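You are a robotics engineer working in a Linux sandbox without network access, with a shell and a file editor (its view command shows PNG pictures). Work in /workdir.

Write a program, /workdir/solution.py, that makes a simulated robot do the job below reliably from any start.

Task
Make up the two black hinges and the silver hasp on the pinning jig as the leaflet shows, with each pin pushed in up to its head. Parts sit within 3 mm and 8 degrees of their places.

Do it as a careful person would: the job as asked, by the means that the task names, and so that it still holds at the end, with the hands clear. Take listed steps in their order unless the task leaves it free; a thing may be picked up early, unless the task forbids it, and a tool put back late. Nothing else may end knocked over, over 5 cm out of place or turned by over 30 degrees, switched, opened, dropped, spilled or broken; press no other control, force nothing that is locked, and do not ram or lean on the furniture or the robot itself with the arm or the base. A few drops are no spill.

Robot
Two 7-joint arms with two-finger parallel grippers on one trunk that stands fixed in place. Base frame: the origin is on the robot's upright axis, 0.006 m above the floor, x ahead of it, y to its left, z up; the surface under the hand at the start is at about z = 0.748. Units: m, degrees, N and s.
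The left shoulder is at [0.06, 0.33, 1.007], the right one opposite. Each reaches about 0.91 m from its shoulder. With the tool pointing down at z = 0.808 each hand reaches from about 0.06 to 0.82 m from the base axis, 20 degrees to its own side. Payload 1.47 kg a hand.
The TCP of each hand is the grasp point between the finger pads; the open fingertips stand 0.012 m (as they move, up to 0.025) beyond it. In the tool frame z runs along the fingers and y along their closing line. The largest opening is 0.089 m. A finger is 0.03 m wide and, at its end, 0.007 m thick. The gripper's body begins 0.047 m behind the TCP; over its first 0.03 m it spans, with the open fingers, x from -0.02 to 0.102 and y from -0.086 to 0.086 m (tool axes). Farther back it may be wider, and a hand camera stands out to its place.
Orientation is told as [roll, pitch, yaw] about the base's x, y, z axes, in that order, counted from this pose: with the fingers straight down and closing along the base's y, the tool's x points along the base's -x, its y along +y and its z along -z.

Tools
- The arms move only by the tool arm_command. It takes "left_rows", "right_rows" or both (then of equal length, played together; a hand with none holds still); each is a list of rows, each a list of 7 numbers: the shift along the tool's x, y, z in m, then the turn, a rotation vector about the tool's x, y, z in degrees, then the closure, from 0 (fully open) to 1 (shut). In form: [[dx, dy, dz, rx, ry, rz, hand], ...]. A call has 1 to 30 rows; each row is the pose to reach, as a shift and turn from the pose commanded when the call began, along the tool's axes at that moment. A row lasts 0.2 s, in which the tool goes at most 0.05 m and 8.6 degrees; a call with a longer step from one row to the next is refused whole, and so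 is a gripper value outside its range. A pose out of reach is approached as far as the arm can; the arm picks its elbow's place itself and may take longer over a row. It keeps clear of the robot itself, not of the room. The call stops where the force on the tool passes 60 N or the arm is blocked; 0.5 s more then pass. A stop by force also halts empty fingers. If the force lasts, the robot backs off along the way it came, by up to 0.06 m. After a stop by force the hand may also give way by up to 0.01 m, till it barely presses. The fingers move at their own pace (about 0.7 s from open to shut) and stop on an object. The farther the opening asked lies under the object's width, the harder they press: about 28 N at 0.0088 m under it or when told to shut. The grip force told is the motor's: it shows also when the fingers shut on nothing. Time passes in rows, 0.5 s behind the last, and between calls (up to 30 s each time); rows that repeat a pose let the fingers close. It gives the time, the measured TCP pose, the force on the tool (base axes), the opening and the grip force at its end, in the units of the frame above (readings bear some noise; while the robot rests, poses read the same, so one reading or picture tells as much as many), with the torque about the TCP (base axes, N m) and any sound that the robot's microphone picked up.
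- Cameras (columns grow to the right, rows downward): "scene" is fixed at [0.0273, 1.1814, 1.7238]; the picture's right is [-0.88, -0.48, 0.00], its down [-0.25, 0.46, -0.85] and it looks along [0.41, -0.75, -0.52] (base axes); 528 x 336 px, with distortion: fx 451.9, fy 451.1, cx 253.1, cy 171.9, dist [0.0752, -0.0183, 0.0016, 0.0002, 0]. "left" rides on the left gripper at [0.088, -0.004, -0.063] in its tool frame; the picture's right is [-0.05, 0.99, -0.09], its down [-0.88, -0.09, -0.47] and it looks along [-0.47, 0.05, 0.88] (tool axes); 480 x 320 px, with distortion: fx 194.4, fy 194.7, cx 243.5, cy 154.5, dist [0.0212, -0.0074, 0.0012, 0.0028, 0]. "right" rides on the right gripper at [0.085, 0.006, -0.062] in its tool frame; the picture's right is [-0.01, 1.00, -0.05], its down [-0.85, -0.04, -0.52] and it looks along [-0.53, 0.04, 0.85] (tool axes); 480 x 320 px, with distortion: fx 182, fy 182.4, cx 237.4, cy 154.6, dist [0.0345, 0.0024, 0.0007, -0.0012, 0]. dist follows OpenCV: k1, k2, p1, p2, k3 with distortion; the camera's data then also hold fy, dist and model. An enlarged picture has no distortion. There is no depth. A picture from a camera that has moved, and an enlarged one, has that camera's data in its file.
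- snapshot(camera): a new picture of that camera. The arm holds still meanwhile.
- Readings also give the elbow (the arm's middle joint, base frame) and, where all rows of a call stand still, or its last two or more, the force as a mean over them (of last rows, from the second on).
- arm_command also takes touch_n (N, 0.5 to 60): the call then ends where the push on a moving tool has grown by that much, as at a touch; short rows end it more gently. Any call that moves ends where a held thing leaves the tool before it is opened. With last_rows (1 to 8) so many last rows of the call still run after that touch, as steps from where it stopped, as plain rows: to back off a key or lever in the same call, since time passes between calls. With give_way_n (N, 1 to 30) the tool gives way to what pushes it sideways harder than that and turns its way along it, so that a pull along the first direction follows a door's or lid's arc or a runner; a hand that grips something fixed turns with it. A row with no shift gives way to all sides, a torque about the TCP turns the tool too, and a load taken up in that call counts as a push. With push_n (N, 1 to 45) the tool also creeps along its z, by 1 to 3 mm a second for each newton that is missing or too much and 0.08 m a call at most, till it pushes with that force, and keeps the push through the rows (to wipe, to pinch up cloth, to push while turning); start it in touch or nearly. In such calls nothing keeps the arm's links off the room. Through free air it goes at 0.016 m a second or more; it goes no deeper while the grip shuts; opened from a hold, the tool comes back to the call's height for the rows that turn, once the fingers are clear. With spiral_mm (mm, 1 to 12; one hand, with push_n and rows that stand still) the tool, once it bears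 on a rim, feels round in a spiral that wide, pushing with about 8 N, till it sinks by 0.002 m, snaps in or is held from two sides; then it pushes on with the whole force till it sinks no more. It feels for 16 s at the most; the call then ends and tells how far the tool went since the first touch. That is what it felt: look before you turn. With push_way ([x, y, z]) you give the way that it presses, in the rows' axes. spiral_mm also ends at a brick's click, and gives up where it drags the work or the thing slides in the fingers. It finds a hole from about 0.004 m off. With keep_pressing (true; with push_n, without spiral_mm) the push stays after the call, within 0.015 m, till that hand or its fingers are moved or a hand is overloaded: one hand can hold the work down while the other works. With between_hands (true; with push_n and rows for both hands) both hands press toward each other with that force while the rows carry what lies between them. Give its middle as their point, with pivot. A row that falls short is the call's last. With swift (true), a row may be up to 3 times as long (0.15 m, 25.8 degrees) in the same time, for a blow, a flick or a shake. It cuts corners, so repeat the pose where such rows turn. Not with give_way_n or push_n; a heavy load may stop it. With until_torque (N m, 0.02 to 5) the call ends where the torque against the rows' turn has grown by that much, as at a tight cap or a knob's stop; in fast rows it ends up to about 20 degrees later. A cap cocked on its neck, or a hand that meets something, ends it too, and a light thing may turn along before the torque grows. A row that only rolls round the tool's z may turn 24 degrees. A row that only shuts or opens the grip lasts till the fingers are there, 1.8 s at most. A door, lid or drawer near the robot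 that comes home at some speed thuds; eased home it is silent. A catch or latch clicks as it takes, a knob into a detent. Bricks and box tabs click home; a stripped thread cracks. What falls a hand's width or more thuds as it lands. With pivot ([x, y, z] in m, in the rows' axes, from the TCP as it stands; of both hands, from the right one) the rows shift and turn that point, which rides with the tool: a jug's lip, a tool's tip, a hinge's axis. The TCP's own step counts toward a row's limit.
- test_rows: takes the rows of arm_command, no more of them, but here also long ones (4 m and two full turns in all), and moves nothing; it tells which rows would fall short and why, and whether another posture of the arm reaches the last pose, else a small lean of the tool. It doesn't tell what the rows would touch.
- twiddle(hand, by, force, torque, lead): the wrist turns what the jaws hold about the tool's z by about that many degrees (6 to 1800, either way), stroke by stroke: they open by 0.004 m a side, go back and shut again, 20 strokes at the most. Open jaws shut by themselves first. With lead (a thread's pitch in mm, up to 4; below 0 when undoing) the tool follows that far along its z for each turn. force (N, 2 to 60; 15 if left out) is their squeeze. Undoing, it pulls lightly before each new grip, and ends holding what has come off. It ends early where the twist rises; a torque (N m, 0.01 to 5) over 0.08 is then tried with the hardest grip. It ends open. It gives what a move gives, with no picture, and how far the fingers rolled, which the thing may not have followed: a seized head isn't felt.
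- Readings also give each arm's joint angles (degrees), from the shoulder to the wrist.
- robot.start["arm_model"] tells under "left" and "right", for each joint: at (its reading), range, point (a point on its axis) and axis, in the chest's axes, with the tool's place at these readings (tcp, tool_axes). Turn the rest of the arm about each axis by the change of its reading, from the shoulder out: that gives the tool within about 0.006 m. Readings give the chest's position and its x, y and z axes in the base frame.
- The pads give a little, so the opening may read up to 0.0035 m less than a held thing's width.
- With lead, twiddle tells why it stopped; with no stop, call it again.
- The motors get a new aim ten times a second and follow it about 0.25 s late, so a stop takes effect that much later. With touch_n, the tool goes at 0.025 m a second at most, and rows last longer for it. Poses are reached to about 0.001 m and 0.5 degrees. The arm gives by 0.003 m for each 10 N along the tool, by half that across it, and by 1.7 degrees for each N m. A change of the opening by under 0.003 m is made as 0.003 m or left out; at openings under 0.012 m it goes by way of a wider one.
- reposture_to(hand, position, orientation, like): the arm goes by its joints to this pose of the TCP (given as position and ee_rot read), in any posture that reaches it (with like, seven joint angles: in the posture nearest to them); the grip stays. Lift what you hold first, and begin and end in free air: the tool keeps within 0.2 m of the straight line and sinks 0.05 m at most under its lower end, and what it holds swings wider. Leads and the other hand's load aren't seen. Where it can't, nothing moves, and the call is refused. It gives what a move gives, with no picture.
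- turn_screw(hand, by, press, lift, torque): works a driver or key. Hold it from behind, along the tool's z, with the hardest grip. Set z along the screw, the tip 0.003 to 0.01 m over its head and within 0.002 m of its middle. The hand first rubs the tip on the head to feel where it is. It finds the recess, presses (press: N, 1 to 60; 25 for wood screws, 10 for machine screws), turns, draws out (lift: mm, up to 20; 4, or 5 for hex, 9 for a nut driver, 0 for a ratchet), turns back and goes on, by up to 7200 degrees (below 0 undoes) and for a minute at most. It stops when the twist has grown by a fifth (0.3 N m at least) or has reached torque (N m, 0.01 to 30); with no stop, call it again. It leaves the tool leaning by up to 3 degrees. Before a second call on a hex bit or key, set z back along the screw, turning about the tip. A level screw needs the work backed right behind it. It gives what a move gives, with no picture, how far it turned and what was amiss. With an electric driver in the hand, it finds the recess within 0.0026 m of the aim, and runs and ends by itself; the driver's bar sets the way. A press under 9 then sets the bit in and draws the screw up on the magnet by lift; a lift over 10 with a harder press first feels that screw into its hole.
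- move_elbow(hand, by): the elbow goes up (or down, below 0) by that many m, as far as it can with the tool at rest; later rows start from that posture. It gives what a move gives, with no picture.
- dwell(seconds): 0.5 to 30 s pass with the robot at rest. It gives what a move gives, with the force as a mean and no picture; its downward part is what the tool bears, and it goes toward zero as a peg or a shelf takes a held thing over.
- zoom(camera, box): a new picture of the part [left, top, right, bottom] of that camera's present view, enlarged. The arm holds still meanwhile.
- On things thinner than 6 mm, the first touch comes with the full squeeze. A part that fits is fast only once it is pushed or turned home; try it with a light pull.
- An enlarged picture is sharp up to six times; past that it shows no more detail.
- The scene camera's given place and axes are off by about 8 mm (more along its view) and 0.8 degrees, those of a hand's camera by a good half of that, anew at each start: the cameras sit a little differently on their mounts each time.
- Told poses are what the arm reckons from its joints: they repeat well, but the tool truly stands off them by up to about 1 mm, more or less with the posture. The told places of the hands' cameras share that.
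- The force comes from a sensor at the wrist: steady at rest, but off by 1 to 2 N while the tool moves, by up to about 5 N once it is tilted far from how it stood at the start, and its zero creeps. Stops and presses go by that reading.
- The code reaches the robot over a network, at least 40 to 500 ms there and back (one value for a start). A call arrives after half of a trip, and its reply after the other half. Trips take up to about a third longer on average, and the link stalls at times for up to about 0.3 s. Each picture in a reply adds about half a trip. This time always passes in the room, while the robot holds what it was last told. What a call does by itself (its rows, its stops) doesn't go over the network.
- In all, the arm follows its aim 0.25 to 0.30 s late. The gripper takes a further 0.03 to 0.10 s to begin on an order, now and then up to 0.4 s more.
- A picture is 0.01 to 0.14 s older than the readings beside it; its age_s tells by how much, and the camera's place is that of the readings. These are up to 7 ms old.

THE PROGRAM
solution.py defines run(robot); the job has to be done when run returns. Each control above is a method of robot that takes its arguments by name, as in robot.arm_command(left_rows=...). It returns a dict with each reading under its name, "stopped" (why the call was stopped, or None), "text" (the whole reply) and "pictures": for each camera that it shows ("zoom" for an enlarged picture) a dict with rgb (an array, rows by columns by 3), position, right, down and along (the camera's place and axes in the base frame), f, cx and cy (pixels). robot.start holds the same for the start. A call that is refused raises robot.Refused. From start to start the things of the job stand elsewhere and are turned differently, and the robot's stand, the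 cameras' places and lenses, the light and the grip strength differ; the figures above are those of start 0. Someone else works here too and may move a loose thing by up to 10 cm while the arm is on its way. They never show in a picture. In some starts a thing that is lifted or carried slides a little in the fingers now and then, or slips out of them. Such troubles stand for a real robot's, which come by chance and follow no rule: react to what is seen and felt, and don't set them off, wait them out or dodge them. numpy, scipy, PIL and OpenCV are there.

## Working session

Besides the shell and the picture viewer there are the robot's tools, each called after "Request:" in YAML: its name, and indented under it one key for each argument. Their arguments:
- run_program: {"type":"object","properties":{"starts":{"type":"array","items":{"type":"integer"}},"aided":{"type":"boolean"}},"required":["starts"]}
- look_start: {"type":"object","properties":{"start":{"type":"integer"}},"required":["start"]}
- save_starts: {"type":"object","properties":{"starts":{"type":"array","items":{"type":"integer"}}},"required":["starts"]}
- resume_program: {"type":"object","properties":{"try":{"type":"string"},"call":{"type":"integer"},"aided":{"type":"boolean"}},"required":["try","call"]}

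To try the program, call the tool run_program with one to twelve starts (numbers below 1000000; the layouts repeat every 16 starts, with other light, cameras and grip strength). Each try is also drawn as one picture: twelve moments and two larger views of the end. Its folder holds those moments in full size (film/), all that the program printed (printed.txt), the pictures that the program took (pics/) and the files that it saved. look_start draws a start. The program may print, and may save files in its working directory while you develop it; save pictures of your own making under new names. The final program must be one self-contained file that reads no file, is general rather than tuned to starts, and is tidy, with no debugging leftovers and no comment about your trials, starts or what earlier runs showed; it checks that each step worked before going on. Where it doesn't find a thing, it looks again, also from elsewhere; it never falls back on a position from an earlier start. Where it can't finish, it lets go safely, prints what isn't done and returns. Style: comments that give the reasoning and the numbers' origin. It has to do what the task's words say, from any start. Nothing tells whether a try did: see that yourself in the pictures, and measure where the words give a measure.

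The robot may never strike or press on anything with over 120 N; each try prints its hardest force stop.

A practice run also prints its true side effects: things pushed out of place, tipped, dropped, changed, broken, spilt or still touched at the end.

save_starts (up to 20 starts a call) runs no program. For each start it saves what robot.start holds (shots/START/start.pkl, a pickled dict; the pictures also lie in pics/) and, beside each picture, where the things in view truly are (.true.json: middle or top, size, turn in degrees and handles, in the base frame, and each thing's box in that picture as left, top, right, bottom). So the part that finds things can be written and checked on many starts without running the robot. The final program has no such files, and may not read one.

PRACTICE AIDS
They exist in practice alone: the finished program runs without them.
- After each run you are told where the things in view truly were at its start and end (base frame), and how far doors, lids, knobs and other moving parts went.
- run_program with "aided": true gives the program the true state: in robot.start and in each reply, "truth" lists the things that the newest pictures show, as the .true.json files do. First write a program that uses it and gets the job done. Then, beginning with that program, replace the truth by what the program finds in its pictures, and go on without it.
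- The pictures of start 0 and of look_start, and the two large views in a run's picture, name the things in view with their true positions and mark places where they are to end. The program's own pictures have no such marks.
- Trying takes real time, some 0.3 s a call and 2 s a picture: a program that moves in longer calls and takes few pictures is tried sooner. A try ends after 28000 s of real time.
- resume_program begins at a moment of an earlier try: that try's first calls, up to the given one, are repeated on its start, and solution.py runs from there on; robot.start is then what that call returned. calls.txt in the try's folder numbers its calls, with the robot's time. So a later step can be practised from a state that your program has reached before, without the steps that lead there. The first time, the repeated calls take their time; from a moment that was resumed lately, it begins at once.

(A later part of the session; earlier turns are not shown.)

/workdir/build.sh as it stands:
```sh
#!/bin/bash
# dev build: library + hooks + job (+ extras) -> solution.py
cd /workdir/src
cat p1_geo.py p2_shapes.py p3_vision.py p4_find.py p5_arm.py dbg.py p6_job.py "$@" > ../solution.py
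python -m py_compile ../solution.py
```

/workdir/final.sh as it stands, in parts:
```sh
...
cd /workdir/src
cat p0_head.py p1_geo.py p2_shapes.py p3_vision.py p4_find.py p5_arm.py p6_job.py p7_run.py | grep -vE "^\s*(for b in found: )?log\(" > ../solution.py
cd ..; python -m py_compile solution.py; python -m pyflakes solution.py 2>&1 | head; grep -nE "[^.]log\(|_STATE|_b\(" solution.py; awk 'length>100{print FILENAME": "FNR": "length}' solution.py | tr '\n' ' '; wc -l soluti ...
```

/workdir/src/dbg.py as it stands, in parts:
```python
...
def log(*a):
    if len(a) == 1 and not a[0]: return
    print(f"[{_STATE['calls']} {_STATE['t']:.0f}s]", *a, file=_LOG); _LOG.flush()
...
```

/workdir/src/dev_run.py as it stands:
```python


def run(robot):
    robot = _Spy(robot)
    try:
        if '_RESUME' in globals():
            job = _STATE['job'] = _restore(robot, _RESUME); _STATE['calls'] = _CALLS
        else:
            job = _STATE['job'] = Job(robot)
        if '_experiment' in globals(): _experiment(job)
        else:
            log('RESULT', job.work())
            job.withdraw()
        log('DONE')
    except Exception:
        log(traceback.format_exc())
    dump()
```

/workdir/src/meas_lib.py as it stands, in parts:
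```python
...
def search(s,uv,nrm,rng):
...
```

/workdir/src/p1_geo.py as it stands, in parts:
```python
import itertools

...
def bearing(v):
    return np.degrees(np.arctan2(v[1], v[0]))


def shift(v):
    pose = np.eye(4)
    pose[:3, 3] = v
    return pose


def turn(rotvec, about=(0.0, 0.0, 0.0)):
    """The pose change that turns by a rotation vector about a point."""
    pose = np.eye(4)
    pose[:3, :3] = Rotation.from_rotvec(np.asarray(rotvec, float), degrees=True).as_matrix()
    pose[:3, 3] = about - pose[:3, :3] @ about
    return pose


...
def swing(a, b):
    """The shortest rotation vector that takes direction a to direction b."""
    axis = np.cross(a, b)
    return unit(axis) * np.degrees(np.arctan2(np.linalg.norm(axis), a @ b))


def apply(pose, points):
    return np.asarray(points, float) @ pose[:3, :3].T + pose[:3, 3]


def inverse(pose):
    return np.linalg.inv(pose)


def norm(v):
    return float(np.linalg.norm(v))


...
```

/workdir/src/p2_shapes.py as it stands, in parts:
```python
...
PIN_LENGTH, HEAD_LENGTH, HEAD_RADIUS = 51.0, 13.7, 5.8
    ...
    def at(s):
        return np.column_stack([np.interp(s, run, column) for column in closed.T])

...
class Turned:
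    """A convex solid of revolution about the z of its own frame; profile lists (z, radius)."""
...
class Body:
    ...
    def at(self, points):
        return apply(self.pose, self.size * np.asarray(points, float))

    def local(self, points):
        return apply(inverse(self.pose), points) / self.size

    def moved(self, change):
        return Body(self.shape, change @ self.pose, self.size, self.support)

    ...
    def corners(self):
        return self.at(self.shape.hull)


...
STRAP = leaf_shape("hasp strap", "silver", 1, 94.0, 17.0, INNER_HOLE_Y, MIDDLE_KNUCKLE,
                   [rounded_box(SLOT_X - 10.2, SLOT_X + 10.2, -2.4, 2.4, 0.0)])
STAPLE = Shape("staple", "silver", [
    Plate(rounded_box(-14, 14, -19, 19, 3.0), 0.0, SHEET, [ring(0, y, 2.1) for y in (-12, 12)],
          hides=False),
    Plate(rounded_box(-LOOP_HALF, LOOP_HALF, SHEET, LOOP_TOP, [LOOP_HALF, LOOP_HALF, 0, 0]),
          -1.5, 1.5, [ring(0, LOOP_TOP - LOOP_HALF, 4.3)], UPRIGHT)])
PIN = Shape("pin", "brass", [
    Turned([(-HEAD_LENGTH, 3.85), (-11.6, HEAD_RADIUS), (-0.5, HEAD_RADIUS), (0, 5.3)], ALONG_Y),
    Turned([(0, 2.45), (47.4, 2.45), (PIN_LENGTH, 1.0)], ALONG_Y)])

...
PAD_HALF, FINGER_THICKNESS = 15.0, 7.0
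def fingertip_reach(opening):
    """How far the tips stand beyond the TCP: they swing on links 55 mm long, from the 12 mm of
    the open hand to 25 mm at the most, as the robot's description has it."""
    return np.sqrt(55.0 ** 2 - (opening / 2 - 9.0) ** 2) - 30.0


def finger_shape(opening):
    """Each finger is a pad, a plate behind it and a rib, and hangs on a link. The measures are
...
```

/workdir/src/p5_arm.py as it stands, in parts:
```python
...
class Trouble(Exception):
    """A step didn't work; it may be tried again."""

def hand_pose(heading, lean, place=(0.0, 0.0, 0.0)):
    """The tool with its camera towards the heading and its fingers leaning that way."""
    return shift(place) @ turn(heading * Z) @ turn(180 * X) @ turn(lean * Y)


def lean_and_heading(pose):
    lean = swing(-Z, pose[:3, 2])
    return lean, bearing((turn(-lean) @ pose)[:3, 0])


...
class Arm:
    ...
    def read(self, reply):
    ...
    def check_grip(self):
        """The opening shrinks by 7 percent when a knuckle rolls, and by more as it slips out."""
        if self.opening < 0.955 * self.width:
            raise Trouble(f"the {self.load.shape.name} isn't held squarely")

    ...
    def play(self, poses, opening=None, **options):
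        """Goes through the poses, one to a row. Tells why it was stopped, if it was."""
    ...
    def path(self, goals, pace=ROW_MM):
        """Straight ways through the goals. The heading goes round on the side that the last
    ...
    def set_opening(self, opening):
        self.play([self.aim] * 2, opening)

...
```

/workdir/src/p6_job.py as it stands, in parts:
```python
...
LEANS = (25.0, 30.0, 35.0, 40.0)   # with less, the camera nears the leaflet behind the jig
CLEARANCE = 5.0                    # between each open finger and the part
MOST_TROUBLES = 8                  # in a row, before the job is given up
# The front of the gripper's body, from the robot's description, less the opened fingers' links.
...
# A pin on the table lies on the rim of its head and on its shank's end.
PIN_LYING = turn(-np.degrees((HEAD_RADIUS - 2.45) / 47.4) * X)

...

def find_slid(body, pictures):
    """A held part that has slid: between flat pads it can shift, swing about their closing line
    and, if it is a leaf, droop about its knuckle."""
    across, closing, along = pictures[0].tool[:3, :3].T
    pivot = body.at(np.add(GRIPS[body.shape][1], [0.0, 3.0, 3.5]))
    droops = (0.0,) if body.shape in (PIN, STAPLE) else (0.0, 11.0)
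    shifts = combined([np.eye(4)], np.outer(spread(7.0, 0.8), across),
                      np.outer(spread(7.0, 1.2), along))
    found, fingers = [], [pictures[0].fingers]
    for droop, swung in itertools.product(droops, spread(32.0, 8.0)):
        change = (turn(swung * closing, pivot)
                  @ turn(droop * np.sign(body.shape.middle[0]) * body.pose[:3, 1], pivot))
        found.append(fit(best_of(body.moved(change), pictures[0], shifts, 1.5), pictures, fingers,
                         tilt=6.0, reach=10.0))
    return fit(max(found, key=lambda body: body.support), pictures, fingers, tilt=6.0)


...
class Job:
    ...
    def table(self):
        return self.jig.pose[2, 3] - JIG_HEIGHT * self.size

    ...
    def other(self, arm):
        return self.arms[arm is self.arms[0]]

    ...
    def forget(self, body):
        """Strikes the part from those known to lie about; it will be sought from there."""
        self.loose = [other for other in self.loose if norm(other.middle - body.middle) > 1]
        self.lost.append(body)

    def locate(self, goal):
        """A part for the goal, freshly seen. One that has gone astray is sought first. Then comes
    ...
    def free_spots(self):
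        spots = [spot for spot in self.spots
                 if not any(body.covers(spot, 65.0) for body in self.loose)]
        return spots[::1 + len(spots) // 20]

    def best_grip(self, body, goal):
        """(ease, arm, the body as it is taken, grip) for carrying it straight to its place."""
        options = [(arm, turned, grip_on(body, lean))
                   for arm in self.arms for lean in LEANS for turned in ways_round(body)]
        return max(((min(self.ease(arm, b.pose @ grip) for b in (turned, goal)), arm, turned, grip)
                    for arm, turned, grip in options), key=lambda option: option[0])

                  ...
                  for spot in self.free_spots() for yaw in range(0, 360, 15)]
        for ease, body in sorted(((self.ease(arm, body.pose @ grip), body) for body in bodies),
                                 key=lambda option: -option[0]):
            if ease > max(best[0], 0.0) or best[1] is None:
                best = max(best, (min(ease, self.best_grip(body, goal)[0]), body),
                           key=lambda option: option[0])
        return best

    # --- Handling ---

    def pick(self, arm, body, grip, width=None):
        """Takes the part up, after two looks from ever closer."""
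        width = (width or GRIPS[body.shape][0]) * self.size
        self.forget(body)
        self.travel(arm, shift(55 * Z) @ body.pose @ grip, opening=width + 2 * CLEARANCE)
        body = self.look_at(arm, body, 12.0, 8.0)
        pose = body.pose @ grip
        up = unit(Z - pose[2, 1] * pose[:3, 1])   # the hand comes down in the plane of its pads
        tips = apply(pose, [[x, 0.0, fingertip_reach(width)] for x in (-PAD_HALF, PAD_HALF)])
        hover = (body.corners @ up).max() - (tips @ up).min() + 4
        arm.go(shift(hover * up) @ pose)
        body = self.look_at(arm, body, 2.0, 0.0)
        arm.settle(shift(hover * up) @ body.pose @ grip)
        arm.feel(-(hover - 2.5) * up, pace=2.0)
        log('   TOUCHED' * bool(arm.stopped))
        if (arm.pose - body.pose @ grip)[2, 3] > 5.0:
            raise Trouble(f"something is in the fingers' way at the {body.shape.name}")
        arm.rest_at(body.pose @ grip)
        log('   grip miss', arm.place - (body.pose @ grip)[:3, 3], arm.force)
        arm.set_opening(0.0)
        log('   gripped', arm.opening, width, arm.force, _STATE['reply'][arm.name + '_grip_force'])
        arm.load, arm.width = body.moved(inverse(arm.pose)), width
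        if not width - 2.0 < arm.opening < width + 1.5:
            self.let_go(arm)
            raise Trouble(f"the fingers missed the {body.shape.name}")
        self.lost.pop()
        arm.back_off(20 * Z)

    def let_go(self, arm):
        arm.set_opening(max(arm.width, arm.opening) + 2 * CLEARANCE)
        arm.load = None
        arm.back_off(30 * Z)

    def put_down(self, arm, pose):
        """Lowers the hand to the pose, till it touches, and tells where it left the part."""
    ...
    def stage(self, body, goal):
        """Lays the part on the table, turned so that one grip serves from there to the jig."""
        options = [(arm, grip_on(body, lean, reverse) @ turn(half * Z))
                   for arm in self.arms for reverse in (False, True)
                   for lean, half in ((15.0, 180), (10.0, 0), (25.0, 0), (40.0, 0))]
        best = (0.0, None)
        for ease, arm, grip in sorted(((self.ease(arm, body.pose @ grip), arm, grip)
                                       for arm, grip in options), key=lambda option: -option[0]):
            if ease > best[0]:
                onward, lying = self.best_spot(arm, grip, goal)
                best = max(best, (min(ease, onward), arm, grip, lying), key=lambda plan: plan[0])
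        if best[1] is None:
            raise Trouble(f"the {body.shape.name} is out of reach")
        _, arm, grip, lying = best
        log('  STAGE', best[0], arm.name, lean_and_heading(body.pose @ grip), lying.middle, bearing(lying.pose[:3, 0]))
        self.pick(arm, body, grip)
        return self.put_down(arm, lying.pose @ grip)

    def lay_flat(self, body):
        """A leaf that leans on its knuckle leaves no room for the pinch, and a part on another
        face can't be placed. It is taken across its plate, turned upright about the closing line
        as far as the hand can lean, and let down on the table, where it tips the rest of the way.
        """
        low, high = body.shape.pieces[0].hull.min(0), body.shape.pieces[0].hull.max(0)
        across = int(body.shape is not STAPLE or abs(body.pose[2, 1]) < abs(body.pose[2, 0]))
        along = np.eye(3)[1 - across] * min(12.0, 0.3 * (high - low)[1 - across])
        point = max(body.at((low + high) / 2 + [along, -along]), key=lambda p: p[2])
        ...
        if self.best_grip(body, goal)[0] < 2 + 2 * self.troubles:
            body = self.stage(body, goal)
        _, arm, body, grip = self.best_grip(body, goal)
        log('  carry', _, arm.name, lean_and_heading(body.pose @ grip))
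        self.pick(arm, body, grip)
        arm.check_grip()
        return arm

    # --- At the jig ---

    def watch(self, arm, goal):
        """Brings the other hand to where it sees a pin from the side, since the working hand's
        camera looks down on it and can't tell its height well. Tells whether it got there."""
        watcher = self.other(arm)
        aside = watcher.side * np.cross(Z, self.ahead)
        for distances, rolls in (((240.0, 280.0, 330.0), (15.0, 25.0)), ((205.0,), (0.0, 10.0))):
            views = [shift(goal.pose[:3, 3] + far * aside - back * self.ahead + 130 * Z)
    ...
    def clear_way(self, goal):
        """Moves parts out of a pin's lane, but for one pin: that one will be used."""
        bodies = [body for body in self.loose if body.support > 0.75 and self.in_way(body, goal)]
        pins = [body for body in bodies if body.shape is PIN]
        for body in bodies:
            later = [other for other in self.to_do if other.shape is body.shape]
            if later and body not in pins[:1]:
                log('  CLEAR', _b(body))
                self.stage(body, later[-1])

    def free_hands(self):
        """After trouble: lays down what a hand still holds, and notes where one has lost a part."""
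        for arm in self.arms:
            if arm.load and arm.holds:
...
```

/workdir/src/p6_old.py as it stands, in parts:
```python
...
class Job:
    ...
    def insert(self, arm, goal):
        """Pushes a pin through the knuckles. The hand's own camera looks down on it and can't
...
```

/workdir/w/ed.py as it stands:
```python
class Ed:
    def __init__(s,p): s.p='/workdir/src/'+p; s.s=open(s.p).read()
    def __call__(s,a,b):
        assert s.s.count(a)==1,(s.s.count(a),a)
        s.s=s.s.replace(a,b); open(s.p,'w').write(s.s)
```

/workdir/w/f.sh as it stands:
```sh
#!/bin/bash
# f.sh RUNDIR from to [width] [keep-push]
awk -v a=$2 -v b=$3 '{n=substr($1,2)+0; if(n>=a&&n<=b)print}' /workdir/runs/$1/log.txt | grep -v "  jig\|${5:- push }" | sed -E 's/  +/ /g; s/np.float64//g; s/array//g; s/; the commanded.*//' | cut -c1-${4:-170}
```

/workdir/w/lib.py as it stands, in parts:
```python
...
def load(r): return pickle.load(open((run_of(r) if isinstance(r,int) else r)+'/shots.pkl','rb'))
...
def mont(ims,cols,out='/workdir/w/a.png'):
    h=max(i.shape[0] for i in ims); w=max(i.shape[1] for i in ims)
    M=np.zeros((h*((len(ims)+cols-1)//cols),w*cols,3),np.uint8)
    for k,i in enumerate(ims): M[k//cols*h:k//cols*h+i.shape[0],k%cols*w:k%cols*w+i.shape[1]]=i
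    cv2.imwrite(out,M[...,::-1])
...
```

```bash
cd /workdir && python - <<'P'
import sys,re; sys.path.insert(0,'w')
from ed import Ed
rep=Ed('p5_arm.py')
rep('''def hand_pose(''','''class Missed(Trouble):
    """The fingers couldn't take a part in this way; another way may do."""


def hand_pose(''')
rep=Ed('p6_job.py')
rep('''CLEARANCE = 5.0                    # between each open finger and the part
''','''CLEARANCE = 3.0                    # between each open finger and the part; less than a rest's post
''')
rep('''def find_slid(''','''def pinches(shape):
    """Other ways to hold a part, the surer ones first: (axis closed along, width, place)."""
    extent, plate = np.ptp(shape.hull, axis=0), shape.pieces[0].hull
    if shape is PIN:
        return [(0, 2 * HEAD_RADIUS, -3.0 * Y), (0, 2 * SHANK_RADIUS, 43.0 * Y),
                (1, extent[1], shape.middle), (0, 2 * HEAD_RADIUS, -9.0 * Y)]
    middle = (plate.min(0) + plate.max(0)) / 2
    across = [(1, extent[1], middle + side * 9.0 * X) for side in (-1, 1)]
    along = [(0, extent[0], [shape.middle[0], side * 11.0, middle[2]]) for side in (-1, 1)]
    return across + along * (shape is not STRAP)   # that is longer than the hand opens


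def pinch_on(body, axis, width, place, side, lean):
    """The tool's pose with the place 3 mm inside the pads' lowest corners, and how far these go
    below it: down to the part's lowest point, but 7 mm are enough."""
    closing, point, way = side * body.pose[:3, axis], body.at(place), np.sign(lean)
    depth = np.clip(point[2] - body.corners[:, 2].min(), 1.5, 7.0)
    return (shift(point) @ turn(swing(closing * [1, 1, 0], closing))
            @ turn((bearing(closing) + 90) * Z) @ hand_pose(0.0, lean, (-3.0 * way, 0.0, -depth))
            @ shift([way * PAD_HALF, 0.0, -fingertip_reach(width * body.size)])), depth


def lies_well(body):
    """Whether the usual grip will do. A plate that rises from its knuckle leaves no room for it."""
    rise = np.sign(body.shape.middle[0]) * body.pose[2, 0]
    return body.tilt < 55 and (body.shape in (PIN, STAPLE) or rise < 0.15)


def find_slid(''')
rep('(HEAD_RADIUS - 2.45) / 47.4','(HEAD_RADIUS - SHANK_RADIUS) / SHANK_LENGTH')
rep('''        self.loose = [other for other in self.loose if norm(other.middle - body.middle) > 1]
        self.lost.append(body)
''','''        self.loose = [other for other in self.loose if norm(other.middle - body.middle) > 1]
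        self.lost = [other for other in self.lost if norm(other.middle - body.middle) > 1] + [body]
''')
rep('''raise Trouble(f"something is in the fingers' way''','''raise Missed(f"something is in the fingers' way''')
rep('''raise Trouble(f"the fingers missed''','''raise Missed(f"the fingers missed''')
rep('''raise Trouble(f"the {body.shape.name} is out of reach")''','''raise Missed(f"the {body.shape.name} is out of reach")''')
rep('max(arm.width, arm.opening) + 2 * CLEARANCE','max(arm.width, arm.opening) + 10.0')
s=rep.s
a=s.index('    def lay_flat('); b=s.index('    # --- At the jig ---')
rep(s[a:b],'''    def rescue(self, body):
        """Takes a part that leans, lies on another face or is hemmed in. The pinches are tried in
        turn, and the part is laid on the bare table."""
        plans = {}
        for (rank, (axis, width, place)), arm, side, lean in itertools.product(
                enumerate(pinches(body.shape)), self.arms, (-1, 1), (-22.0, -5.0, 5.0, 25.0)):
            pose, depth = pinch_on(body, axis, width, place, side, lean)
            ease = self.ease(arm, pose)
            if ease > 0 and abs(pose[2, 1]) < 0.75:
                for merit, end in self.ways_down(arm, body, pose, lean):
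                    plans.setdefault((rank, side * lean > 0), []).append(
                        (merit + ease + 2 * depth - 5 * rank, arm, pose, end, width))
        best = [max(alike, key=lambda plan: plan[0]) for alike in plans.values()]
        for _, arm, pose, end, width in sorted(best, key=lambda plan: -plan[0]):
            log('  RESCUE', arm.name, width, body.local(apply(pose, [0, 0, 24])), lean_and_heading(pose), lean_and_heading(end), body.tilt, body.moved(end @ inverse(pose)).tilt)
            with contextlib.suppress(Missed):
                self.pick(arm, body, inverse(body.pose) @ pose, width)
                self.forget(self.put_down(arm, end))
                return
        raise Trouble(f"the fingers can't get at the {body.shape.name}")

    def fetch(self, goal):
        """Takes up a part for the goal with a grip that serves at the jig. Tells the arm."""
        for _ in range(4):
            body = self.locate(goal)
            if lies_well(body):
                try:
                    if self.best_grip(body, goal)[0] < 2 + 2 * self.troubles:
                        body = self.stage(body, goal)
                    _, arm, body, grip = self.best_grip(body, goal)
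                    log('  carry', _, arm.name, lean_and_heading(body.pose @ grip))
                    self.pick(arm, body, grip)
                    arm.check_grip()
                    return arm
                except Missed:
                    log('  MISSED', sys.exc_info()[1])
                    body = self.locate(goal)
            self.rescue(body)
        raise Trouble(f"the {goal.shape.name} won't lie so that it can be taken")

''')
rep('''    # --- Handling ---
''','''    def ways_down(self, arm, body, pose, lean):
        """(merit, pose) for laying down the part taken at this pose. It is turned upright about
        the closing line as far as the hand can lean, and tips the rest of the way by itself."""
        lean += np.clip(swing(body.pose[:3, 2], Z) @ pose[:3, 1], -15.0 - lean, 66.0 - lean)
        fingers = finger_shape(50.0).hull
        for spot, aside in itertools.product(self.free_spots(), (-75, 0, 75)):
            end = hand_pose(bearing(spot - arm.shoulder) + aside, lean)
            left = body.moved(end @ inverse(pose))
            floor = min(left.corners[:, 2].min(), apply(end, fingers)[:, 2].min())
            end = shift(spot - [*left.middle[:2], floor]) @ end
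            ease = self.ease(arm, end)
            if ease > 0:   # one that won't tip upright yet is left crosswise, open from both sides
                yield ease + abs(aside) * (left.tilt > 85) / 5 - 2 * max(left.tilt, 35.0), end

    # --- Handling ---
''')
rep('''                self.stage(body, later[-1])
''','''                try:
                    self.stage(body, later[-1])
                except Missed:
                    self.rescue(body)
''')
rep=Ed('p1_geo.py')
rep('import itertools','import contextlib\nimport itertools')
rep=Ed('p2_shapes.py')
rep('Turned([(0, 2.45), (47.4, 2.45),','Turned([(0, SHANK_RADIUS), (SHANK_LENGTH, SHANK_RADIUS),')
print(re.search(r'.*HEAD_RADIUS.*',rep.s)[0])
P
sed -n 1,16p src/p2_shapes.py
cat > src/x_drop.py <<'P'

# stress test: parts are let fall at random places along their way
_DROP = np.random.default_rng(int(time.time())); _DROPS = dict(n=0)
_glide = Job.glide
def _dropping(self, arm, goal, opening=None):
    key = len(self.done)
    if arm.load and _DROPS.get(key, 0) < _PER_STEP:
        _DROPS[key] = _DROPS.get(key, 0) + 1
        poses = arm.path([goal], 25.0); k = int(_DROP.uniform(0, 1) ** 1.3 * len(poses))
        if k: _glide(self, arm, poses[k - 1], opening)
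        arm.play(poses[k:k + 1] + [poses[min(k + 1, len(poses) - 1)]] * 2, arm.opening + 12); arm.set_opening(0.0)
        log('DROPPED', arm.load.shape.name, arm.place, 'h %.0f' % (arm.load.moved(arm.pose).middle[2] - self.table))
        raise Trouble('dropped on purpose')
    _glide(self, arm, goal, opening)
Job.glide = _dropping
_PER_STEP = 1
P
```

```text
PIN_LENGTH, HEAD_LENGTH, HEAD_RADIUS = 51.0, 13.7, 5.8
# ---------------------------------------------------------------------------------------------
# Shapes. The kit comes in different sizes, but all of it grows by one factor. Its measures are
# given for size 1, at which a leaf is 50 mm wide; they are the proportions that enlarged
# pictures of the parts show. The factor itself is measured on the jig at each start.
# ---------------------------------------------------------------------------------------------

SHEET = 2.4                       # thickness of all plates
KNUCKLE = 5.7                     # outer radius of a knuckle, and height of its axis
LEAF_LENGTH, LEAF_HALF = 42.0, 25.0
HOLE_X, OUTER_HOLE_Y, INNER_HOLE_Y = 28.0, 16.0, 10.0
PEG_HEIGHT, POCKET_DEPTH = 7.0, 4.0
PITCH = 115.0                     # from one hinge axis to the next on the jig
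SLOT_X = 70.0                     # from the hasp's axis to its slot, and so to the staple
LOOP_HALF, LOOP_TOP = 9.0, 26.4   # the staple's upright loop
PIN_LENGTH, HEAD_LENGTH, HEAD_RADIUS = 51.0, 13.7, 5.8
NO_EDGES = np.zeros((0, 3)), np.zeros((0, 3))
```

```bash
cd /workdir && python - <<'P'
import sys,re; sys.path.insert(0,'w')
from ed import Ed
rep=Ed('p2_shapes.py')
rep('''51.0, 13.7, 5.8
''','''51.0, 13.7, 5.8
SHANK_LENGTH, SHANK_RADIUS = 47.4, 2.45   # a pin between its head and its tapered tip
''')
P
./build.sh x_drop.py dev_run.py
```

```text
(no output)
```

Request:
run_program:
  starts: [49,50,52,63]
  aided: true

```text
start 49: the program ran to its end; ended at 2144 s after 888 calls; force stops 0; side effects: none; picture: runs/030_start49/film.png
truly, at the start (base frame, m): outer hinge leaf middle [0.568, 0.228, 0.854], turned -111.0 degrees; inner hinge leaf middle [0.509, -0.164, 0.854], turned -74.0 degrees; long hinge pin middle [0.647, 0.086, 0.85], turned -110.0 degrees; outer hinge leaf middle [0.546, 0.139, 0.854], turned 159.0 degrees; inner hinge leaf middle [0.534, -0.252, 0.854], turned -74.0 degrees; long hinge pin middle [0.632, 0.046, 0.85], turned -110.0 degrees; outer hasp leaf middle [0.6, 0.312, 0.854], turned -111.0 degrees; slotted hasp strap middle [0.567, -0.369, 0.854], turned -74.0 degrees; long hinge pin middle [0.618, 0.005, 0.85], turned -110.0 degrees; trunk staple middle [0.666, -0.265, 0.837], turned -16.0 degrees; inner leaf board middle [0.541, -0.278, 0.835], turned -74.0 degrees; pin board middle [0.623, 0.015, 0.837], turned -110.0 degrees; outer leaf board middle [0.568, 0.23, 0.836], turned -111.0 degrees
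truly, at the end (base frame, m): outer hinge leaf middle [0.699, 0.125, 0.829], turned -101.0 degrees; inner hinge leaf middle [0.689, 0.018, 0.829], turned -122.0 degrees; long hinge pin middle [0.62, 0.086, 0.849], turned -91.0 degrees; outer hinge leaf middle [0.697, 0.031, 0.849], turned 58.0 degrees; inner hinge leaf middle [0.534, -0.252, 0.854], turned -74.0 degrees; long hinge pin middle [0.612, 0.044, 0.85], turned -89.0 degrees; outer hasp leaf middle [0.6, 0.312, 0.854], turned -111.0 degrees; slotted hasp strap middle [0.567, -0.369, 0.854], turned -74.0 degrees; long hinge pin middle [0.693, 0.038, 0.83], turned -122.0 degrees; trunk staple middle [0.736, -0.197, 0.868], turned 85.0 degrees; outer leaf board middle [0.568, 0.23, 0.836], turned -111.0 degrees; inner leaf board middle [0.541, -0.278, 0.835], turned -74.0 degrees; pin board middle [0.606, 0.015, 0.837], turned -102.0 degrees; guide plate middle [0.719, 0.602, 0.851], turned 32.0 degrees; leaflet middle [0.927, -0.138, 0.976], turned -99.0 degrees; back stop middle [0.682, 0.661, 0.851], turned -148.0 degrees

start 50: the program ran to its end; ended at 1952 s after 1090 calls; force stops 0; side effects: none; picture: runs/030_start50/film.png
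truly, at the start (base frame, m): outer hinge leaf middle [0.562, -0.491, 0.856], turned -111.0 degrees; inner hinge leaf middle [0.667, 0.15, 0.855], turned -88.0 degrees; long hinge pin middle [0.623, -0.149, 0.853], turned -89.0 degrees; outer hinge leaf middle [0.529, -0.578, 0.856], turned -111.0 degrees; inner hinge leaf middle [0.67, 0.066, 0.855], turned -88.0 degrees; long hinge pin middle [0.624, -0.192, 0.853], turned -89.0 degrees; outer hasp leaf middle [0.595, -0.405, 0.856], turned -111.0 degrees; slotted hasp strap middle [0.673, -0.046, 0.855], turned -88.0 degrees; long hinge pin middle [0.625, -0.234, 0.853], turned -89.0 degrees; trunk staple middle [0.673, -0.563, 0.84], turned -71.0 degrees; large thumb nut middle [0.612, 0.384, 0.845], turned -115.0 degrees; large thumb nut middle [0.636, 0.435, 0.845], turned -115.0 degrees; spacer sleeve middle [0.658, 0.484, 0.848], turned -115.0 degrees; outer leaf board middle [0.563, -0.489, 0.839], turned -111.0 degrees; back stop middle [0.705, 0.431, 0.854], turned -115.0 degrees; pin board middle [0.626, -0.223, 0.84], turned -89.0 degrees
truly, at the end (base frame, m): outer hinge leaf middle [0.784, -0.068, 0.866], turned -95.0 degrees; inner hinge leaf middle [0.765, -0.222, 0.866], turned -99.0 degrees; long hinge pin middle [0.747, -0.321, 0.866], turned 85.0 degrees; outer hinge leaf middle [0.77, -0.185, 0.866], turned -95.0 degrees; inner hinge leaf middle [0.779, -0.105, 0.866], turned -99.0 degrees; long hinge pin middle [0.775, -0.086, 0.866], turned -95.0 degrees; outer hasp leaf middle [0.756, -0.303, 0.866], turned -95.0 degrees; slotted hasp strap middle [0.747, -0.366, 0.866], turned -98.0 degrees; long hinge pin middle [0.761, -0.203, 0.866], turned -95.0 degrees; trunk staple middle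 [0.744, -0.392, 0.869], turned -97.0 degrees; large thumb nut middle [0.612, 0.384, 0.845], turned -115.0 degrees; outer leaf board middle [0.563, -0.49, 0.839], turned -111.0 degrees; large thumb nut middle [0.636, 0.435, 0.845], turned -115.0 degrees; back stop middle [0.705, 0.431, 0.854], turned -115.0 degrees; pin board middle [0.644, -0.221, 0.84], turned -97.0 degrees; plate board middle [0.705, 0.431, 0.838], turned -115.0 degrees

start 52: the program ran to its end; ended at 2477 s after 1376 calls; force stops 0; side effects: none; picture: runs/030_start52/film.png
truly, at the start (base frame, m): outer hinge leaf middle [0.558, 0.119, 0.757], turned -89.0 degrees; inner hinge leaf middle [0.6, -0.251, 0.759], turned -107.0 degrees; long hinge pin middle [0.598, -0.049, 0.756], turned -114.0 degrees; outer hinge leaf middle [0.56, 0.043, 0.757], turned -89.0 degrees; inner hinge leaf middle [0.577, -0.326, 0.759], turned -107.0 degrees; long hinge pin middle [0.584, -0.081, 0.756], turned -114.0 degrees; outer hasp leaf middle [0.557, 0.194, 0.757], turned -89.0 degrees; slotted hasp strap middle [0.548, -0.425, 0.759], turned -107.0 degrees; long hinge pin middle [0.57, -0.113, 0.756], turned -114.0 degrees; trunk staple middle [0.688, 0.008, 0.744], turned 36.0 degrees; pin board middle [0.575, -0.105, 0.745], turned -114.0 degrees; inner leaf board middle [0.571, -0.347, 0.743], turned -107.0 degrees; outer leaf board middle [0.558, 0.12, 0.742], turned -89.0 degrees
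truly, at the end (base frame, m): outer hinge leaf middle [0.75, 0.016, 0.766], turned -86.0 degrees; inner hinge leaf middle [0.755, -0.115, 0.766], turned -88.0 degrees; long hinge pin middle [0.753, -0.199, 0.765], turned 94.0 degrees; outer hinge leaf middle [0.754, -0.083, 0.766], turned -86.0 degrees; inner hinge leaf middle [0.751, -0.015, 0.766], turned -90.0 degrees; long hinge pin middle [0.749, -0.099, 0.766], turned 94.0 degrees; outer hasp leaf middle [0.757, -0.183, 0.766], turned -86.0 degrees; slotted hasp strap middle [0.759, -0.237, 0.766], turned -89.0 degrees; long hinge pin middle [0.745, 0.0, 0.766], turned 94.0 degrees; trunk staple middle [0.759, -0.259, 0.769], turned 92.0 degrees; inner leaf board middle [0.569, -0.354, 0.743], turned -108.0 degrees; spacer sleeve middle [0.637, 0.44, 0.751], turned -46.0 degrees; large thumb nut middle [0.671, 0.405, 0.749], turned -46.0 degrees; large thumb nut middle [0.706, 0.37, 0.749], turned -46.0 degrees; back stop middle [0.696, 0.462, 0.757], turned -46.0 degrees; plate board middle [0.696, 0.462, 0.743], turned -46.0 degrees

start 63: the program ran to its end; ended at 1434 s after 961 calls; force stops 0; side effects: none; picture: runs/030_start63/film.png
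truly, at the start (base frame, m): outer hinge leaf middle [0.48, -0.16, 0.731], turned 76.0 degrees; inner hinge leaf middle [0.582, 0.182, 0.73], turned 92.0 degrees; long hinge pin middle [0.615, 0.046, 0.728], turned -99.0 degrees; outer hinge leaf middle [0.5, -0.079, 0.731], turned 76.0 degrees; inner hinge leaf middle [0.58, 0.262, 0.73], turned 92.0 degrees; long hinge pin middle [0.609, 0.009, 0.728], turned -99.0 degrees; outer hasp leaf middle [0.455, -0.25, 0.731], turned -26.0 degrees; slotted hasp strap middle [0.576, 0.369, 0.73], turned 92.0 degrees; long hinge pin middle [0.603, -0.027, 0.728], turned -99.0 degrees; trunk staple middle [0.65, -0.233, 0.717], turned 177.0 degrees; outer leaf board middle [0.479, -0.162, 0.715], turned 76.0 degrees; pin board middle [0.606, -0.018, 0.716], turned -99.0 degrees; inner leaf board middle [0.579, 0.285, 0.714], turned 92.0 degrees
truly, at the end (base frame, m): outer hinge leaf middle [0.714, 0.102, 0.742], turned -93.0 degrees; inner hinge leaf middle [0.72, 0.181, 0.742], turned -96.0 degrees; long hinge pin middle [0.706, 0.084, 0.742], turned 86.0 degrees; outer hinge leaf middle [0.724, 0.218, 0.742], turned -93.0 degrees; inner hinge leaf middle [0.71, 0.065, 0.742], turned -96.0 degrees; long hinge pin middle [0.653, -0.029, 0.731], turned 81.0 degrees; outer hasp leaf middle [0.704, -0.014, 0.742], turned -94.0 degrees; slotted hasp strap middle [0.698, -0.078, 0.742], turned -95.0 degrees; long hinge pin middle [0.716, 0.2, 0.742], turned 86.0 degrees; trunk staple middle [0.696, -0.104, 0.746], turned -95.0 degrees; inner leaf board middle [0.579, 0.285, 0.714], turned 92.0 degrees; outer leaf board middle [0.479, -0.162, 0.715], turned 76.0 degrees; pin board middle [0.604, -0.019, 0.716], turned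 -98.0 degrees; large thumb nut middle [0.545, 0.642, 0.72], turned -110.0 degrees; leaflet middle [0.866, -0.012, 0.828], turned -91.0 degrees
```

```bash
cd /workdir; cat > w/drops.sh <<'E'
#!/bin/bash
for d in /workdir/runs/$1_start*; do echo "== $(basename $d) $(grep RESULT $d/log.txt)"
grep -E "DROPPED|TROUBLE|RESCUE|MISSED|Error|UNWATCHED" $d/log.txt | grep -v "on purpose" | sed -E 's/; the commanded pose.*//; s/ [0-9]+s\]/]/; s/  +/ /g; s/the (left|right) arm was stopped: //; s/DROPPED ([a-z]+ ?[a-z]*).*/D:\1/; s/RESCUE [a-z]+ ([0-9]+).*\) ([0-9]+)\.[-0-9e]* ([0-9]+)\..*/R(w\1 \2>\3)/; s/TROUBLE the/T:/; s/TROUBLE stopped in row.*left the tool/T:slip/' | cut -c1-70 | tr '\n' ' '; echo; done
E
chmod +x w/drops.sh; w/drops.sh 030
```

```text
== 030_start49 [884 2138s] RESULT the left arm was stopped: stopped in row 1 (left hand): the held thing left the tool; the commanded pose is now the measured one
[75] D:staple  [103] R(w28 126>65) [206] D:outer hinge [244] T: outer hinge leaf has turned too far in the fingers [304] D:inner hinge [324] MISSED something is in the fingers' way at the inner hinge leaf [330] R(w50 1>1) [412] D:pin  [540] D:outer hinge [558] MISSED something is in the fingers' way at the outer hinge leaf [564] R(w47 9>9) [576] R(w47 9>9) [587] R(w50 9>9) [598] R(w50 9>9) [609] R(w50 9>9) [615] T: outer hinge leaf isn't where it was [634] MISSED the fingers missed the outer hinge leaf [731] TROUBLE no outer hinge leaf is to be seen [821] TROUBLE no outer hinge leaf is to be seen [853] T: left arm fell short [856] T: left arm fell short [882] T: left arm fell short [884] T:slip 
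== 030_start50 [1088 1945s] RESULT None
[68] D:staple  [123] D:outer hinge [139] MISSED something is in the fingers' way at the outer hinge leaf [144] R(w50 18>0) [224] D:inner hinge [278] D:pin  [401] D:outer hinge [407] R(w50 22>0) [481] D:inner hinge [520] T: inner hinge leaf isn't where it was [578] D:pin  [601] MISSED something is in the fingers' way at the pin [606] R(w11 2>2) [614] R(w4 2>2) [629] R(w11 2>2) [638] R(w64 2>2) [651] R(w64 2>2) [656] T: pin isn't where it was [674] MISSED something is in the fingers' way at the pin [679] R(w11 10>6) [829] D:outer hasp [887] D:hasp strap [934] MISSED something is in the fingers' way at the pin [939] R(w11 6>1) [948] R(w64 6>7) [969] D:pin  
== 030_start52 [1374 2472s] RESULT None
[74] D:staple  [96] MISSED something is in the fingers' way at the staple [108] R(w38 1>1) [118] R(w38 1>1) [126] R(w28 1>1) [138] R(w28 1>1) [150] R(w38 1>1) [162] R(w38 1>1) [171] R(w28 1>1) [187] R(w28 1>1) [200] T: fingers can't get at the staple [258] D:outer hinge [313] D:inner hinge [368] D:pin  [383] MISSED something is in the fingers' way at the pin [388] R(w11 1>1) [398] R(w4 1>1) [411] R(w11 1>1) [418] T: pin isn't where it was [435] MISSED something is in the fingers' way at the pin [441] R(w11 3>3) [453] R(w11 3>3) [463] R(w4 3>3) [481] R(w64 3>3) [493] R(w4 3>3) [503] R(w11 3>3) [514] R(w11 3>3) [526] R(w64 3>3) [565] T:slip [692] T:slip [707] T: outer hinge leaf isn't where it was [722] T:slip [742] D:outer hinge [804] D:inner hinge [814] R(w47 12>0) [830] R(w47 12>0) [834] T: inner hinge leaf isn't where it was [839] R(w47 9>0) [923] D:pin  [948] MISSED something is in the fingers' way at the pin [956] R(w11 5>2) [966] R(w64 5>6) [976] R(w11 5>2) [984] R(w4 5>2) [1129] D:outer hasp [1138] R(w50 176>90) [1146] R(w47 176>89) [1151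] T: outer hasp leaf isn't where it was [1201] D:hasp strap [1239] MISSED the pin is out of reach [1260] R(w11 3>1) [1277] D:pin  
== 030_start63 [959 1430s] RESULT something lies behind the pin's head
[73] D:staple  [135] D:outer hinge [197] D:inner hinge [279] D:pin  [415] D:outer hinge [471] D:inner hinge [554] D:pin  [694] D:outer hasp [767] D:hasp strap [832] D:pin  [887] TROUBLE something lies behind the pin's head [899] TROUBLE something lies behind the pin's head [911] TROUBLE something lies behind the pin's head [922] TROUBLE something lies behind the pin's head [936] TROUBLE something lies behind the pin's head [948] TROUBLE something lies behind the pin's head [959] TROUBLE something lies behind the pin's head 
```

```bash
cd /workdir && w/f.sh 030_start63 832 890 150 | grep -v " at \| part "; python - <<'P'
exec(open('/workdir/w/lib.py').read())
def show(items,cols=4,sz=(400,267)):
    ims=[]
    for run,calls in items:
        S=load('/workdir/runs/'+run)
        for c in calls:
            s=[x for x in S if x['call']<=c][-1]
            im=cv2.resize((255*(s['rgb']/255)**0.8).astype(np.uint8),sz,interpolation=cv2.INTER_AREA); cv2.putText(im,'%s c%d %s'%(run[-2:],s['call'],s['tag']),(3,14),0,0.45,(255,255,0)); ims.append(im)
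    mont(ims,cols)
show([('030_start63',[885]),('030_start49',[324,558,615,634,645]),('030_start50',[139,601]),('030_start52',[96,200,383,435,830,948,1146,1151])],4,(330,220))
P
```

```text
[832 1236s] DROPPED pin [593.2 23.2 807.9] h 80
[832 1236s] TROUBLE dropped on purpose
[832 1236s] STEP 9 pin None
[841 1248s] found pin [617. 8.8 727.8] yaw -96.9 tilt 8.3 sup 0.71 | err [ 0. 0.8 -1.2] yaw 78.0 tilt 108
[841 1248s] found pin [616.1 8.5 731.3] yaw -97.5 tilt 15.0 sup 0.82 | err [-0.9 0.5 2.3] yaw 78.0 tilt 108
[841 1248s] carry 16.28795885859205 left (([ -5.23, -39.66, 0. ]), (-7.512495167967128))
[846 1262s] look pin [617.5 8.7 728.3] yaw -98.3 tilt 15.0 sup 0.87 | err [ 0.5 0.7 -0.7] yaw 78.0 tilt 108
[848 1263s] look pin [617.7 8.3 728.4] yaw -98.4 tilt 15.0 sup 0.93 | err [ 0.7 0.3 -0.6] yaw 78.0 tilt 108
[854 1273s] grip miss [-0.01 0.1 -0.03] [-0.3 -0.6 -0.4]
[855 1274s] gripped 12.0 11.711447777777478 [-0.1 -0.2 0.1] 28.2
[862 1281s] held pin [634. -26. 750.7] yaw -97.3 tilt 4.1 sup 0.93 | err [-1. 1. 0.7] yaw 83.0 tilt 93 slid [ 0.27 -0.55 1.47] [ 3.5 -0.08 -2.72] 12.0
[865 1282s] held pin [639.5 -26. 741.3] yaw -94.5 tilt 0.4 sup 0.94 | err [0.5 1. 0.3] yaw 86.0 tilt 89 slid [-0.19 0.27 -0.2 ] [-0.59 -0. 0.22] 12.0
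[878 1296s] SLID pin [ 0.62 -5.92 -11.08] tilt 114 dyaw 176 h 39 open 22.0
[881 1298s] gap 40.45 jig 41.54 leaf 0.90 pin [653.4 -27.4 732. ] yaw -94.8 tilt 23.6 sup 0.78 | err [0.4 1.6 1. ] yaw 81.0 tilt 114
[881 1298s] PUSH left (([-0.86, -9.96, 0. ]), (-94.90869508236145))
[887 1310s] TROUBLE something lies behind the pin's head
[887 1310s] STEP 9 pin None
```

View /workdir/w/a.png

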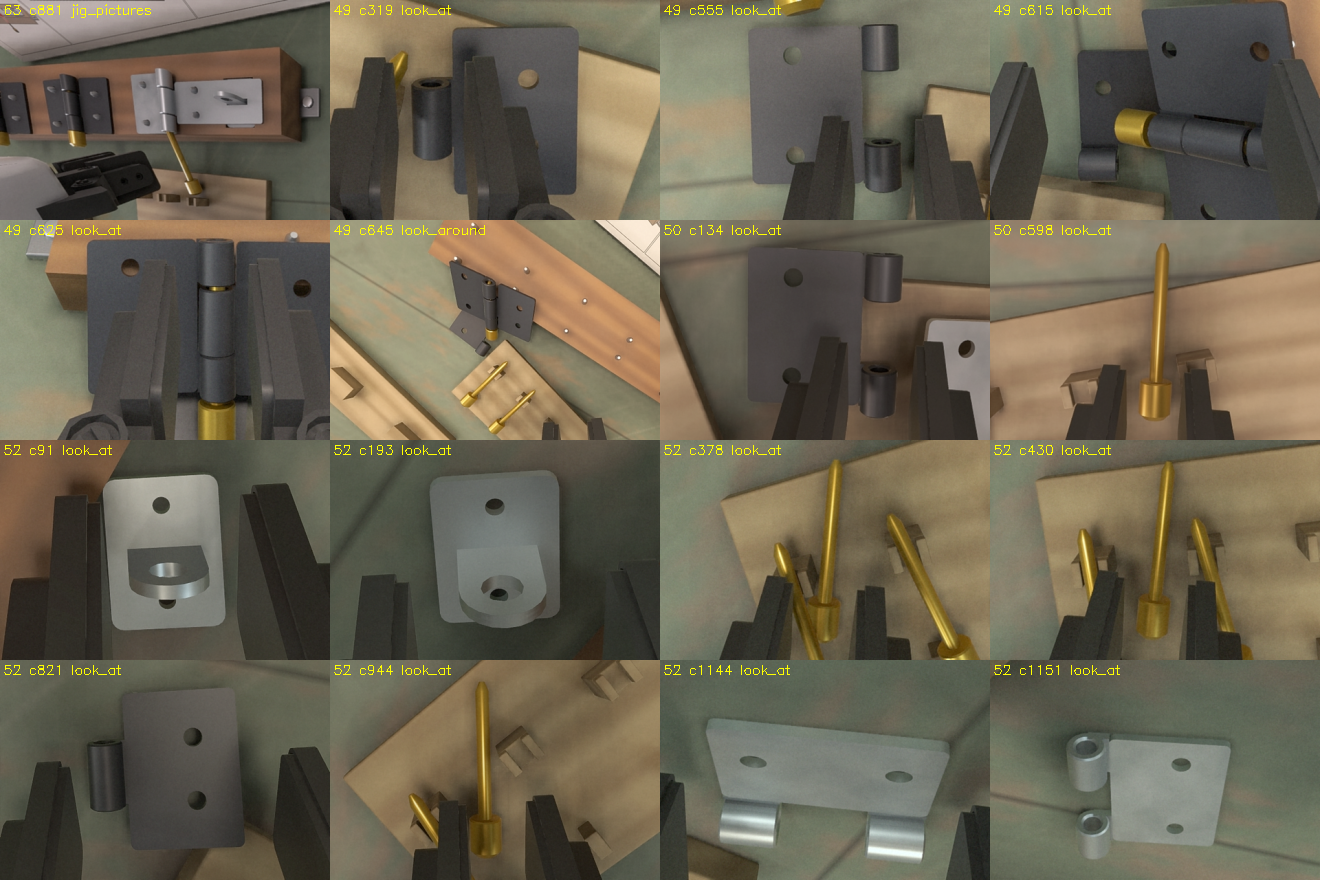

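```bash
cd /workdir && w/f.sh 030_start52 1129 1185 170 | grep -v " at \| part \|STEP"; echo; w/f.sh 030_start49 845 886 130 | grep -v " part \|STEP" | tail -22; sed -n '853,857p;880,884p' runs/030_start49/calls.txt | tr '\n' ' '
```

```text
[1129 1988s] DROPPED outer hasp leaf [642.8 -9.8 829.5] h 71
[1129 1988s] TROUBLE dropped on purpose
[1138 2002s] found outer hasp leaf [654.3 -0.1 742.8] yaw -74.3 tilt 0.0 sup 0.73 | err [-2.7 0.9 4.8] yaw -74.0 tilt 0
[1138 2002s] found outer hasp leaf [654.2 -0. 734.7] yaw -74.6 tilt 176.9 sup 0.83 | err [-2.8 1. -3.3] yaw -74.0 tilt 0
[1138 2002s] RESCUE left 50.0 [-20.26 0. 2.86] (([-21.8 , -3.73, 0. ]), (105.9587934873187)) (([-50.96, 41.94, 0. ]), (-129.4530999185374)) 176.9435537880046 90.038625570
[1142 2040s] look outer hasp leaf [656.9 -1.7 730.9] yaw -74.0 tilt 179.6 sup 0.89 | err [-0.1 -0.7 -7.1] yaw -74.0 tilt 0
[1144 2043s] look outer hasp leaf [656.7 -1.5 730.4] yaw -74.1 tilt 179.6 sup 0.82 | err [-0.3 -0.5 -7.6] yaw -74.0 tilt 0
[1146 2047s] TOUCHED
[1146 2047s] RESCUE left 47.7 [-18.15 -1.79 2.53] (([ 7.65, -20.72, 0. ]), (-164.9582448751433)) (([-50.96, 41.94, 0. ]), (-129.4530999185374)) 176.9435537880046 89.65405
[1151 2061s] look outer hasp leaf [658.6 -0.5 730.5] yaw -73.7 tilt 176.9 sup 0.47 | err [ 1.6 0.5 -7.5] yaw -74.0 tilt 0
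[1151 2061s] TROUBLE the outer hasp leaf isn't where it was
[1157 2073s] found outer hasp leaf [655.4 -1.5 736.2] yaw -74.0 tilt 0.0 sup 0.81 | err [-1.6 -0.5 -1.8] yaw -74.0 tilt 0 outer hinge leaf [752.7 -83.5 764.2] yaw -86.1 t
[1157 2073s] carry 20.74559473480326 right (([ 6.9 , -24.03, 0. ]), (16.021287347086687))
[1160 2080s] look outer hasp leaf [655.8 -1.1 738.4] yaw -73.8 tilt 0.0 sup 0.89 | err [-1.2 -0.1 0.4] yaw -74.0 tilt 0
[1162 2083s] look outer hasp leaf [656.1 -1.1 737.8] yaw -73.8 tilt 0.0 sup 0.90 | err [-0.9 -0.1 -0.2] yaw -74.0 tilt 0
[1166 2090s] grip miss [0.45 0.02 0.65] [0.5 0. 0.8]
[1167 2092s] gripped 10.0 9.850695137695489 [ 1. -0.3 2.6] 27.5
[1172 2100s] held outer hasp leaf [ 756. -183.3 783.8] yaw -88.5 tilt 0.2 sup 0.93 | err [-1. 0.7 -0.2] yaw -89.0 tilt 0 slid [0.54 0.38 0.07] [ 0. -0. -0.9] 10.0
[1174 2102s] held outer hasp leaf [ 756.6 -183.2 775.9] yaw -87.9 tilt 0.2 sup 0.94 | err [-0.4 -0.2 -0.1] yaw -88.0 tilt 0 slid [0.01 0.02 0.1 ] [0. 0. 0.05] 10.0
[1176 2107s] seat [ 0.23 0.58 -0.1 ] [ 0.6 -0.3 -0.1]
[1180 2112s] placed outer hasp leaf [ 756.6 -182.7 765.8] yaw -87.1 tilt 0.0 sup 0.73 | err [-0.4 0.3 -0.2] yaw -87.0 tilt 0 [-0.2 0.68 0. ] [ 0. -0. 0.72]
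[1185 2120s] found hasp strap [ 545.2 -429.4 756.6] yaw -107.0 tilt 0.0 sup 0.96 | err [-0.8 -0.4 -2.4] yaw -107.0 tilt 0
[1185 2120s] carry 30.512148234911656 right (([ -7.3 , -23.91, 0. ]), (-16.98619211433024))

[853 2090s] TROUBLE the left arm fell short
[856 2095s] TROUBLE the left arm fell short
[859 2100s] at left [426.7 -34.4 883.9] [32.2 26.1 15.4 95.1 -6.8 74.7 4.7] [ 199.9 224.8 1248.1]
[860 2102s] SLID outer hinge leaf [ 1.77 -0.03 -3.02] tilt 26 dyaw -0 h 35 open 12.2
[860 2102s] put down [ 1.76 0.14 29.16] [-2.2 -1.6 0.4]
[861 2103s] SLID outer hinge leaf [ 2.04 4.22 -25.04] tilt 0 dyaw -6 h 35 open 22.4
[864 2108s] at left [356.1 43.2 983.7] [ 32.5 -31.2 12.3 154.1 12.3 27.2 -7.4] [ -37.2 378. 1283.9]
[866 2110s] at left [308.4 -8. 983.7] [ 32.9 -30.7 23.2 152.3 11.4 27.6 4.6] [ -42.1 370.9 1283. ]
[867 2110s] found outer hinge leaf [425.9 -14.4 830.7] yaw -141.2 tilt 0.0 sup 0.83 | err [-0.1 0.6 1.7] yaw -141.0 tilt 0 outer h
[867 2110s] carry 21.65387065574527 left (([-23.39, -18.79, 0. ]), (-51.21494982509722))
[869 2116s] at left [396.4 -10.2 911.4] [ 38. -7.5 8.9 147.7 19.6 10.5 -22.6] [ 64.9 316.1 1303.9]
[870 2116s] look outer hinge leaf [426. -14.8 830.2] yaw -141.2 tilt 0.0 sup 0.91 | err [0. 0.2 1.2] yaw -141.0 tilt 0
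[872 2119s] look outer hinge leaf [426.2 -15.6 830. ] yaw -141.1 tilt 0.0 sup 0.90 | err [ 0.2 -0.6 1. ] yaw -141.0 tilt 0
[877 2126s] grip miss [-0.16 -0.28 0.13] [-1.8 -1.9 0.8]
[878 2127s] gripped 12.5 12.221467769284043 [-1.9 -2. 0.8] 28.0
[881 2134s] SLID outer hinge leaf [ 1.82 -18.73 -20.75] tilt 60 dyaw 17 h 89 open 12.2
[882 2136s] SLID outer hinge leaf [-0.26 -3.46 5.66] tilt 65 dyaw 6 h 80 open 12.2
[882 2136s] TROUBLE the left arm fell short
[884 2138s] TEXT stopped in row 1 (left hand): the held thing left the tool
[884 2138s] SLID outer hinge leaf [ -7.45 -30.39 -22.41] tilt 100 dyaw 154 h 63 open 0.0
[884 2138s] TROUBLE the left arm was stopped: stopped in row 1 (left hand): the held thing left the tool
[884 2138s] RESULT the left arm was stopped: stopped in row 1 (left hand): the held thing left the tool
853 2090.2 s arm_command 854 2092.0 s arm_command 855 2093.6 s arm_command 856 2095.4 s arm_command 857 2097.1 s arm_command 880 2130.3 s arm_command 881 2134.1 s arm_command 882 2135.5 s arm_command 883 2136.8 s arm_command 884 2137.6 s arm_command 
```

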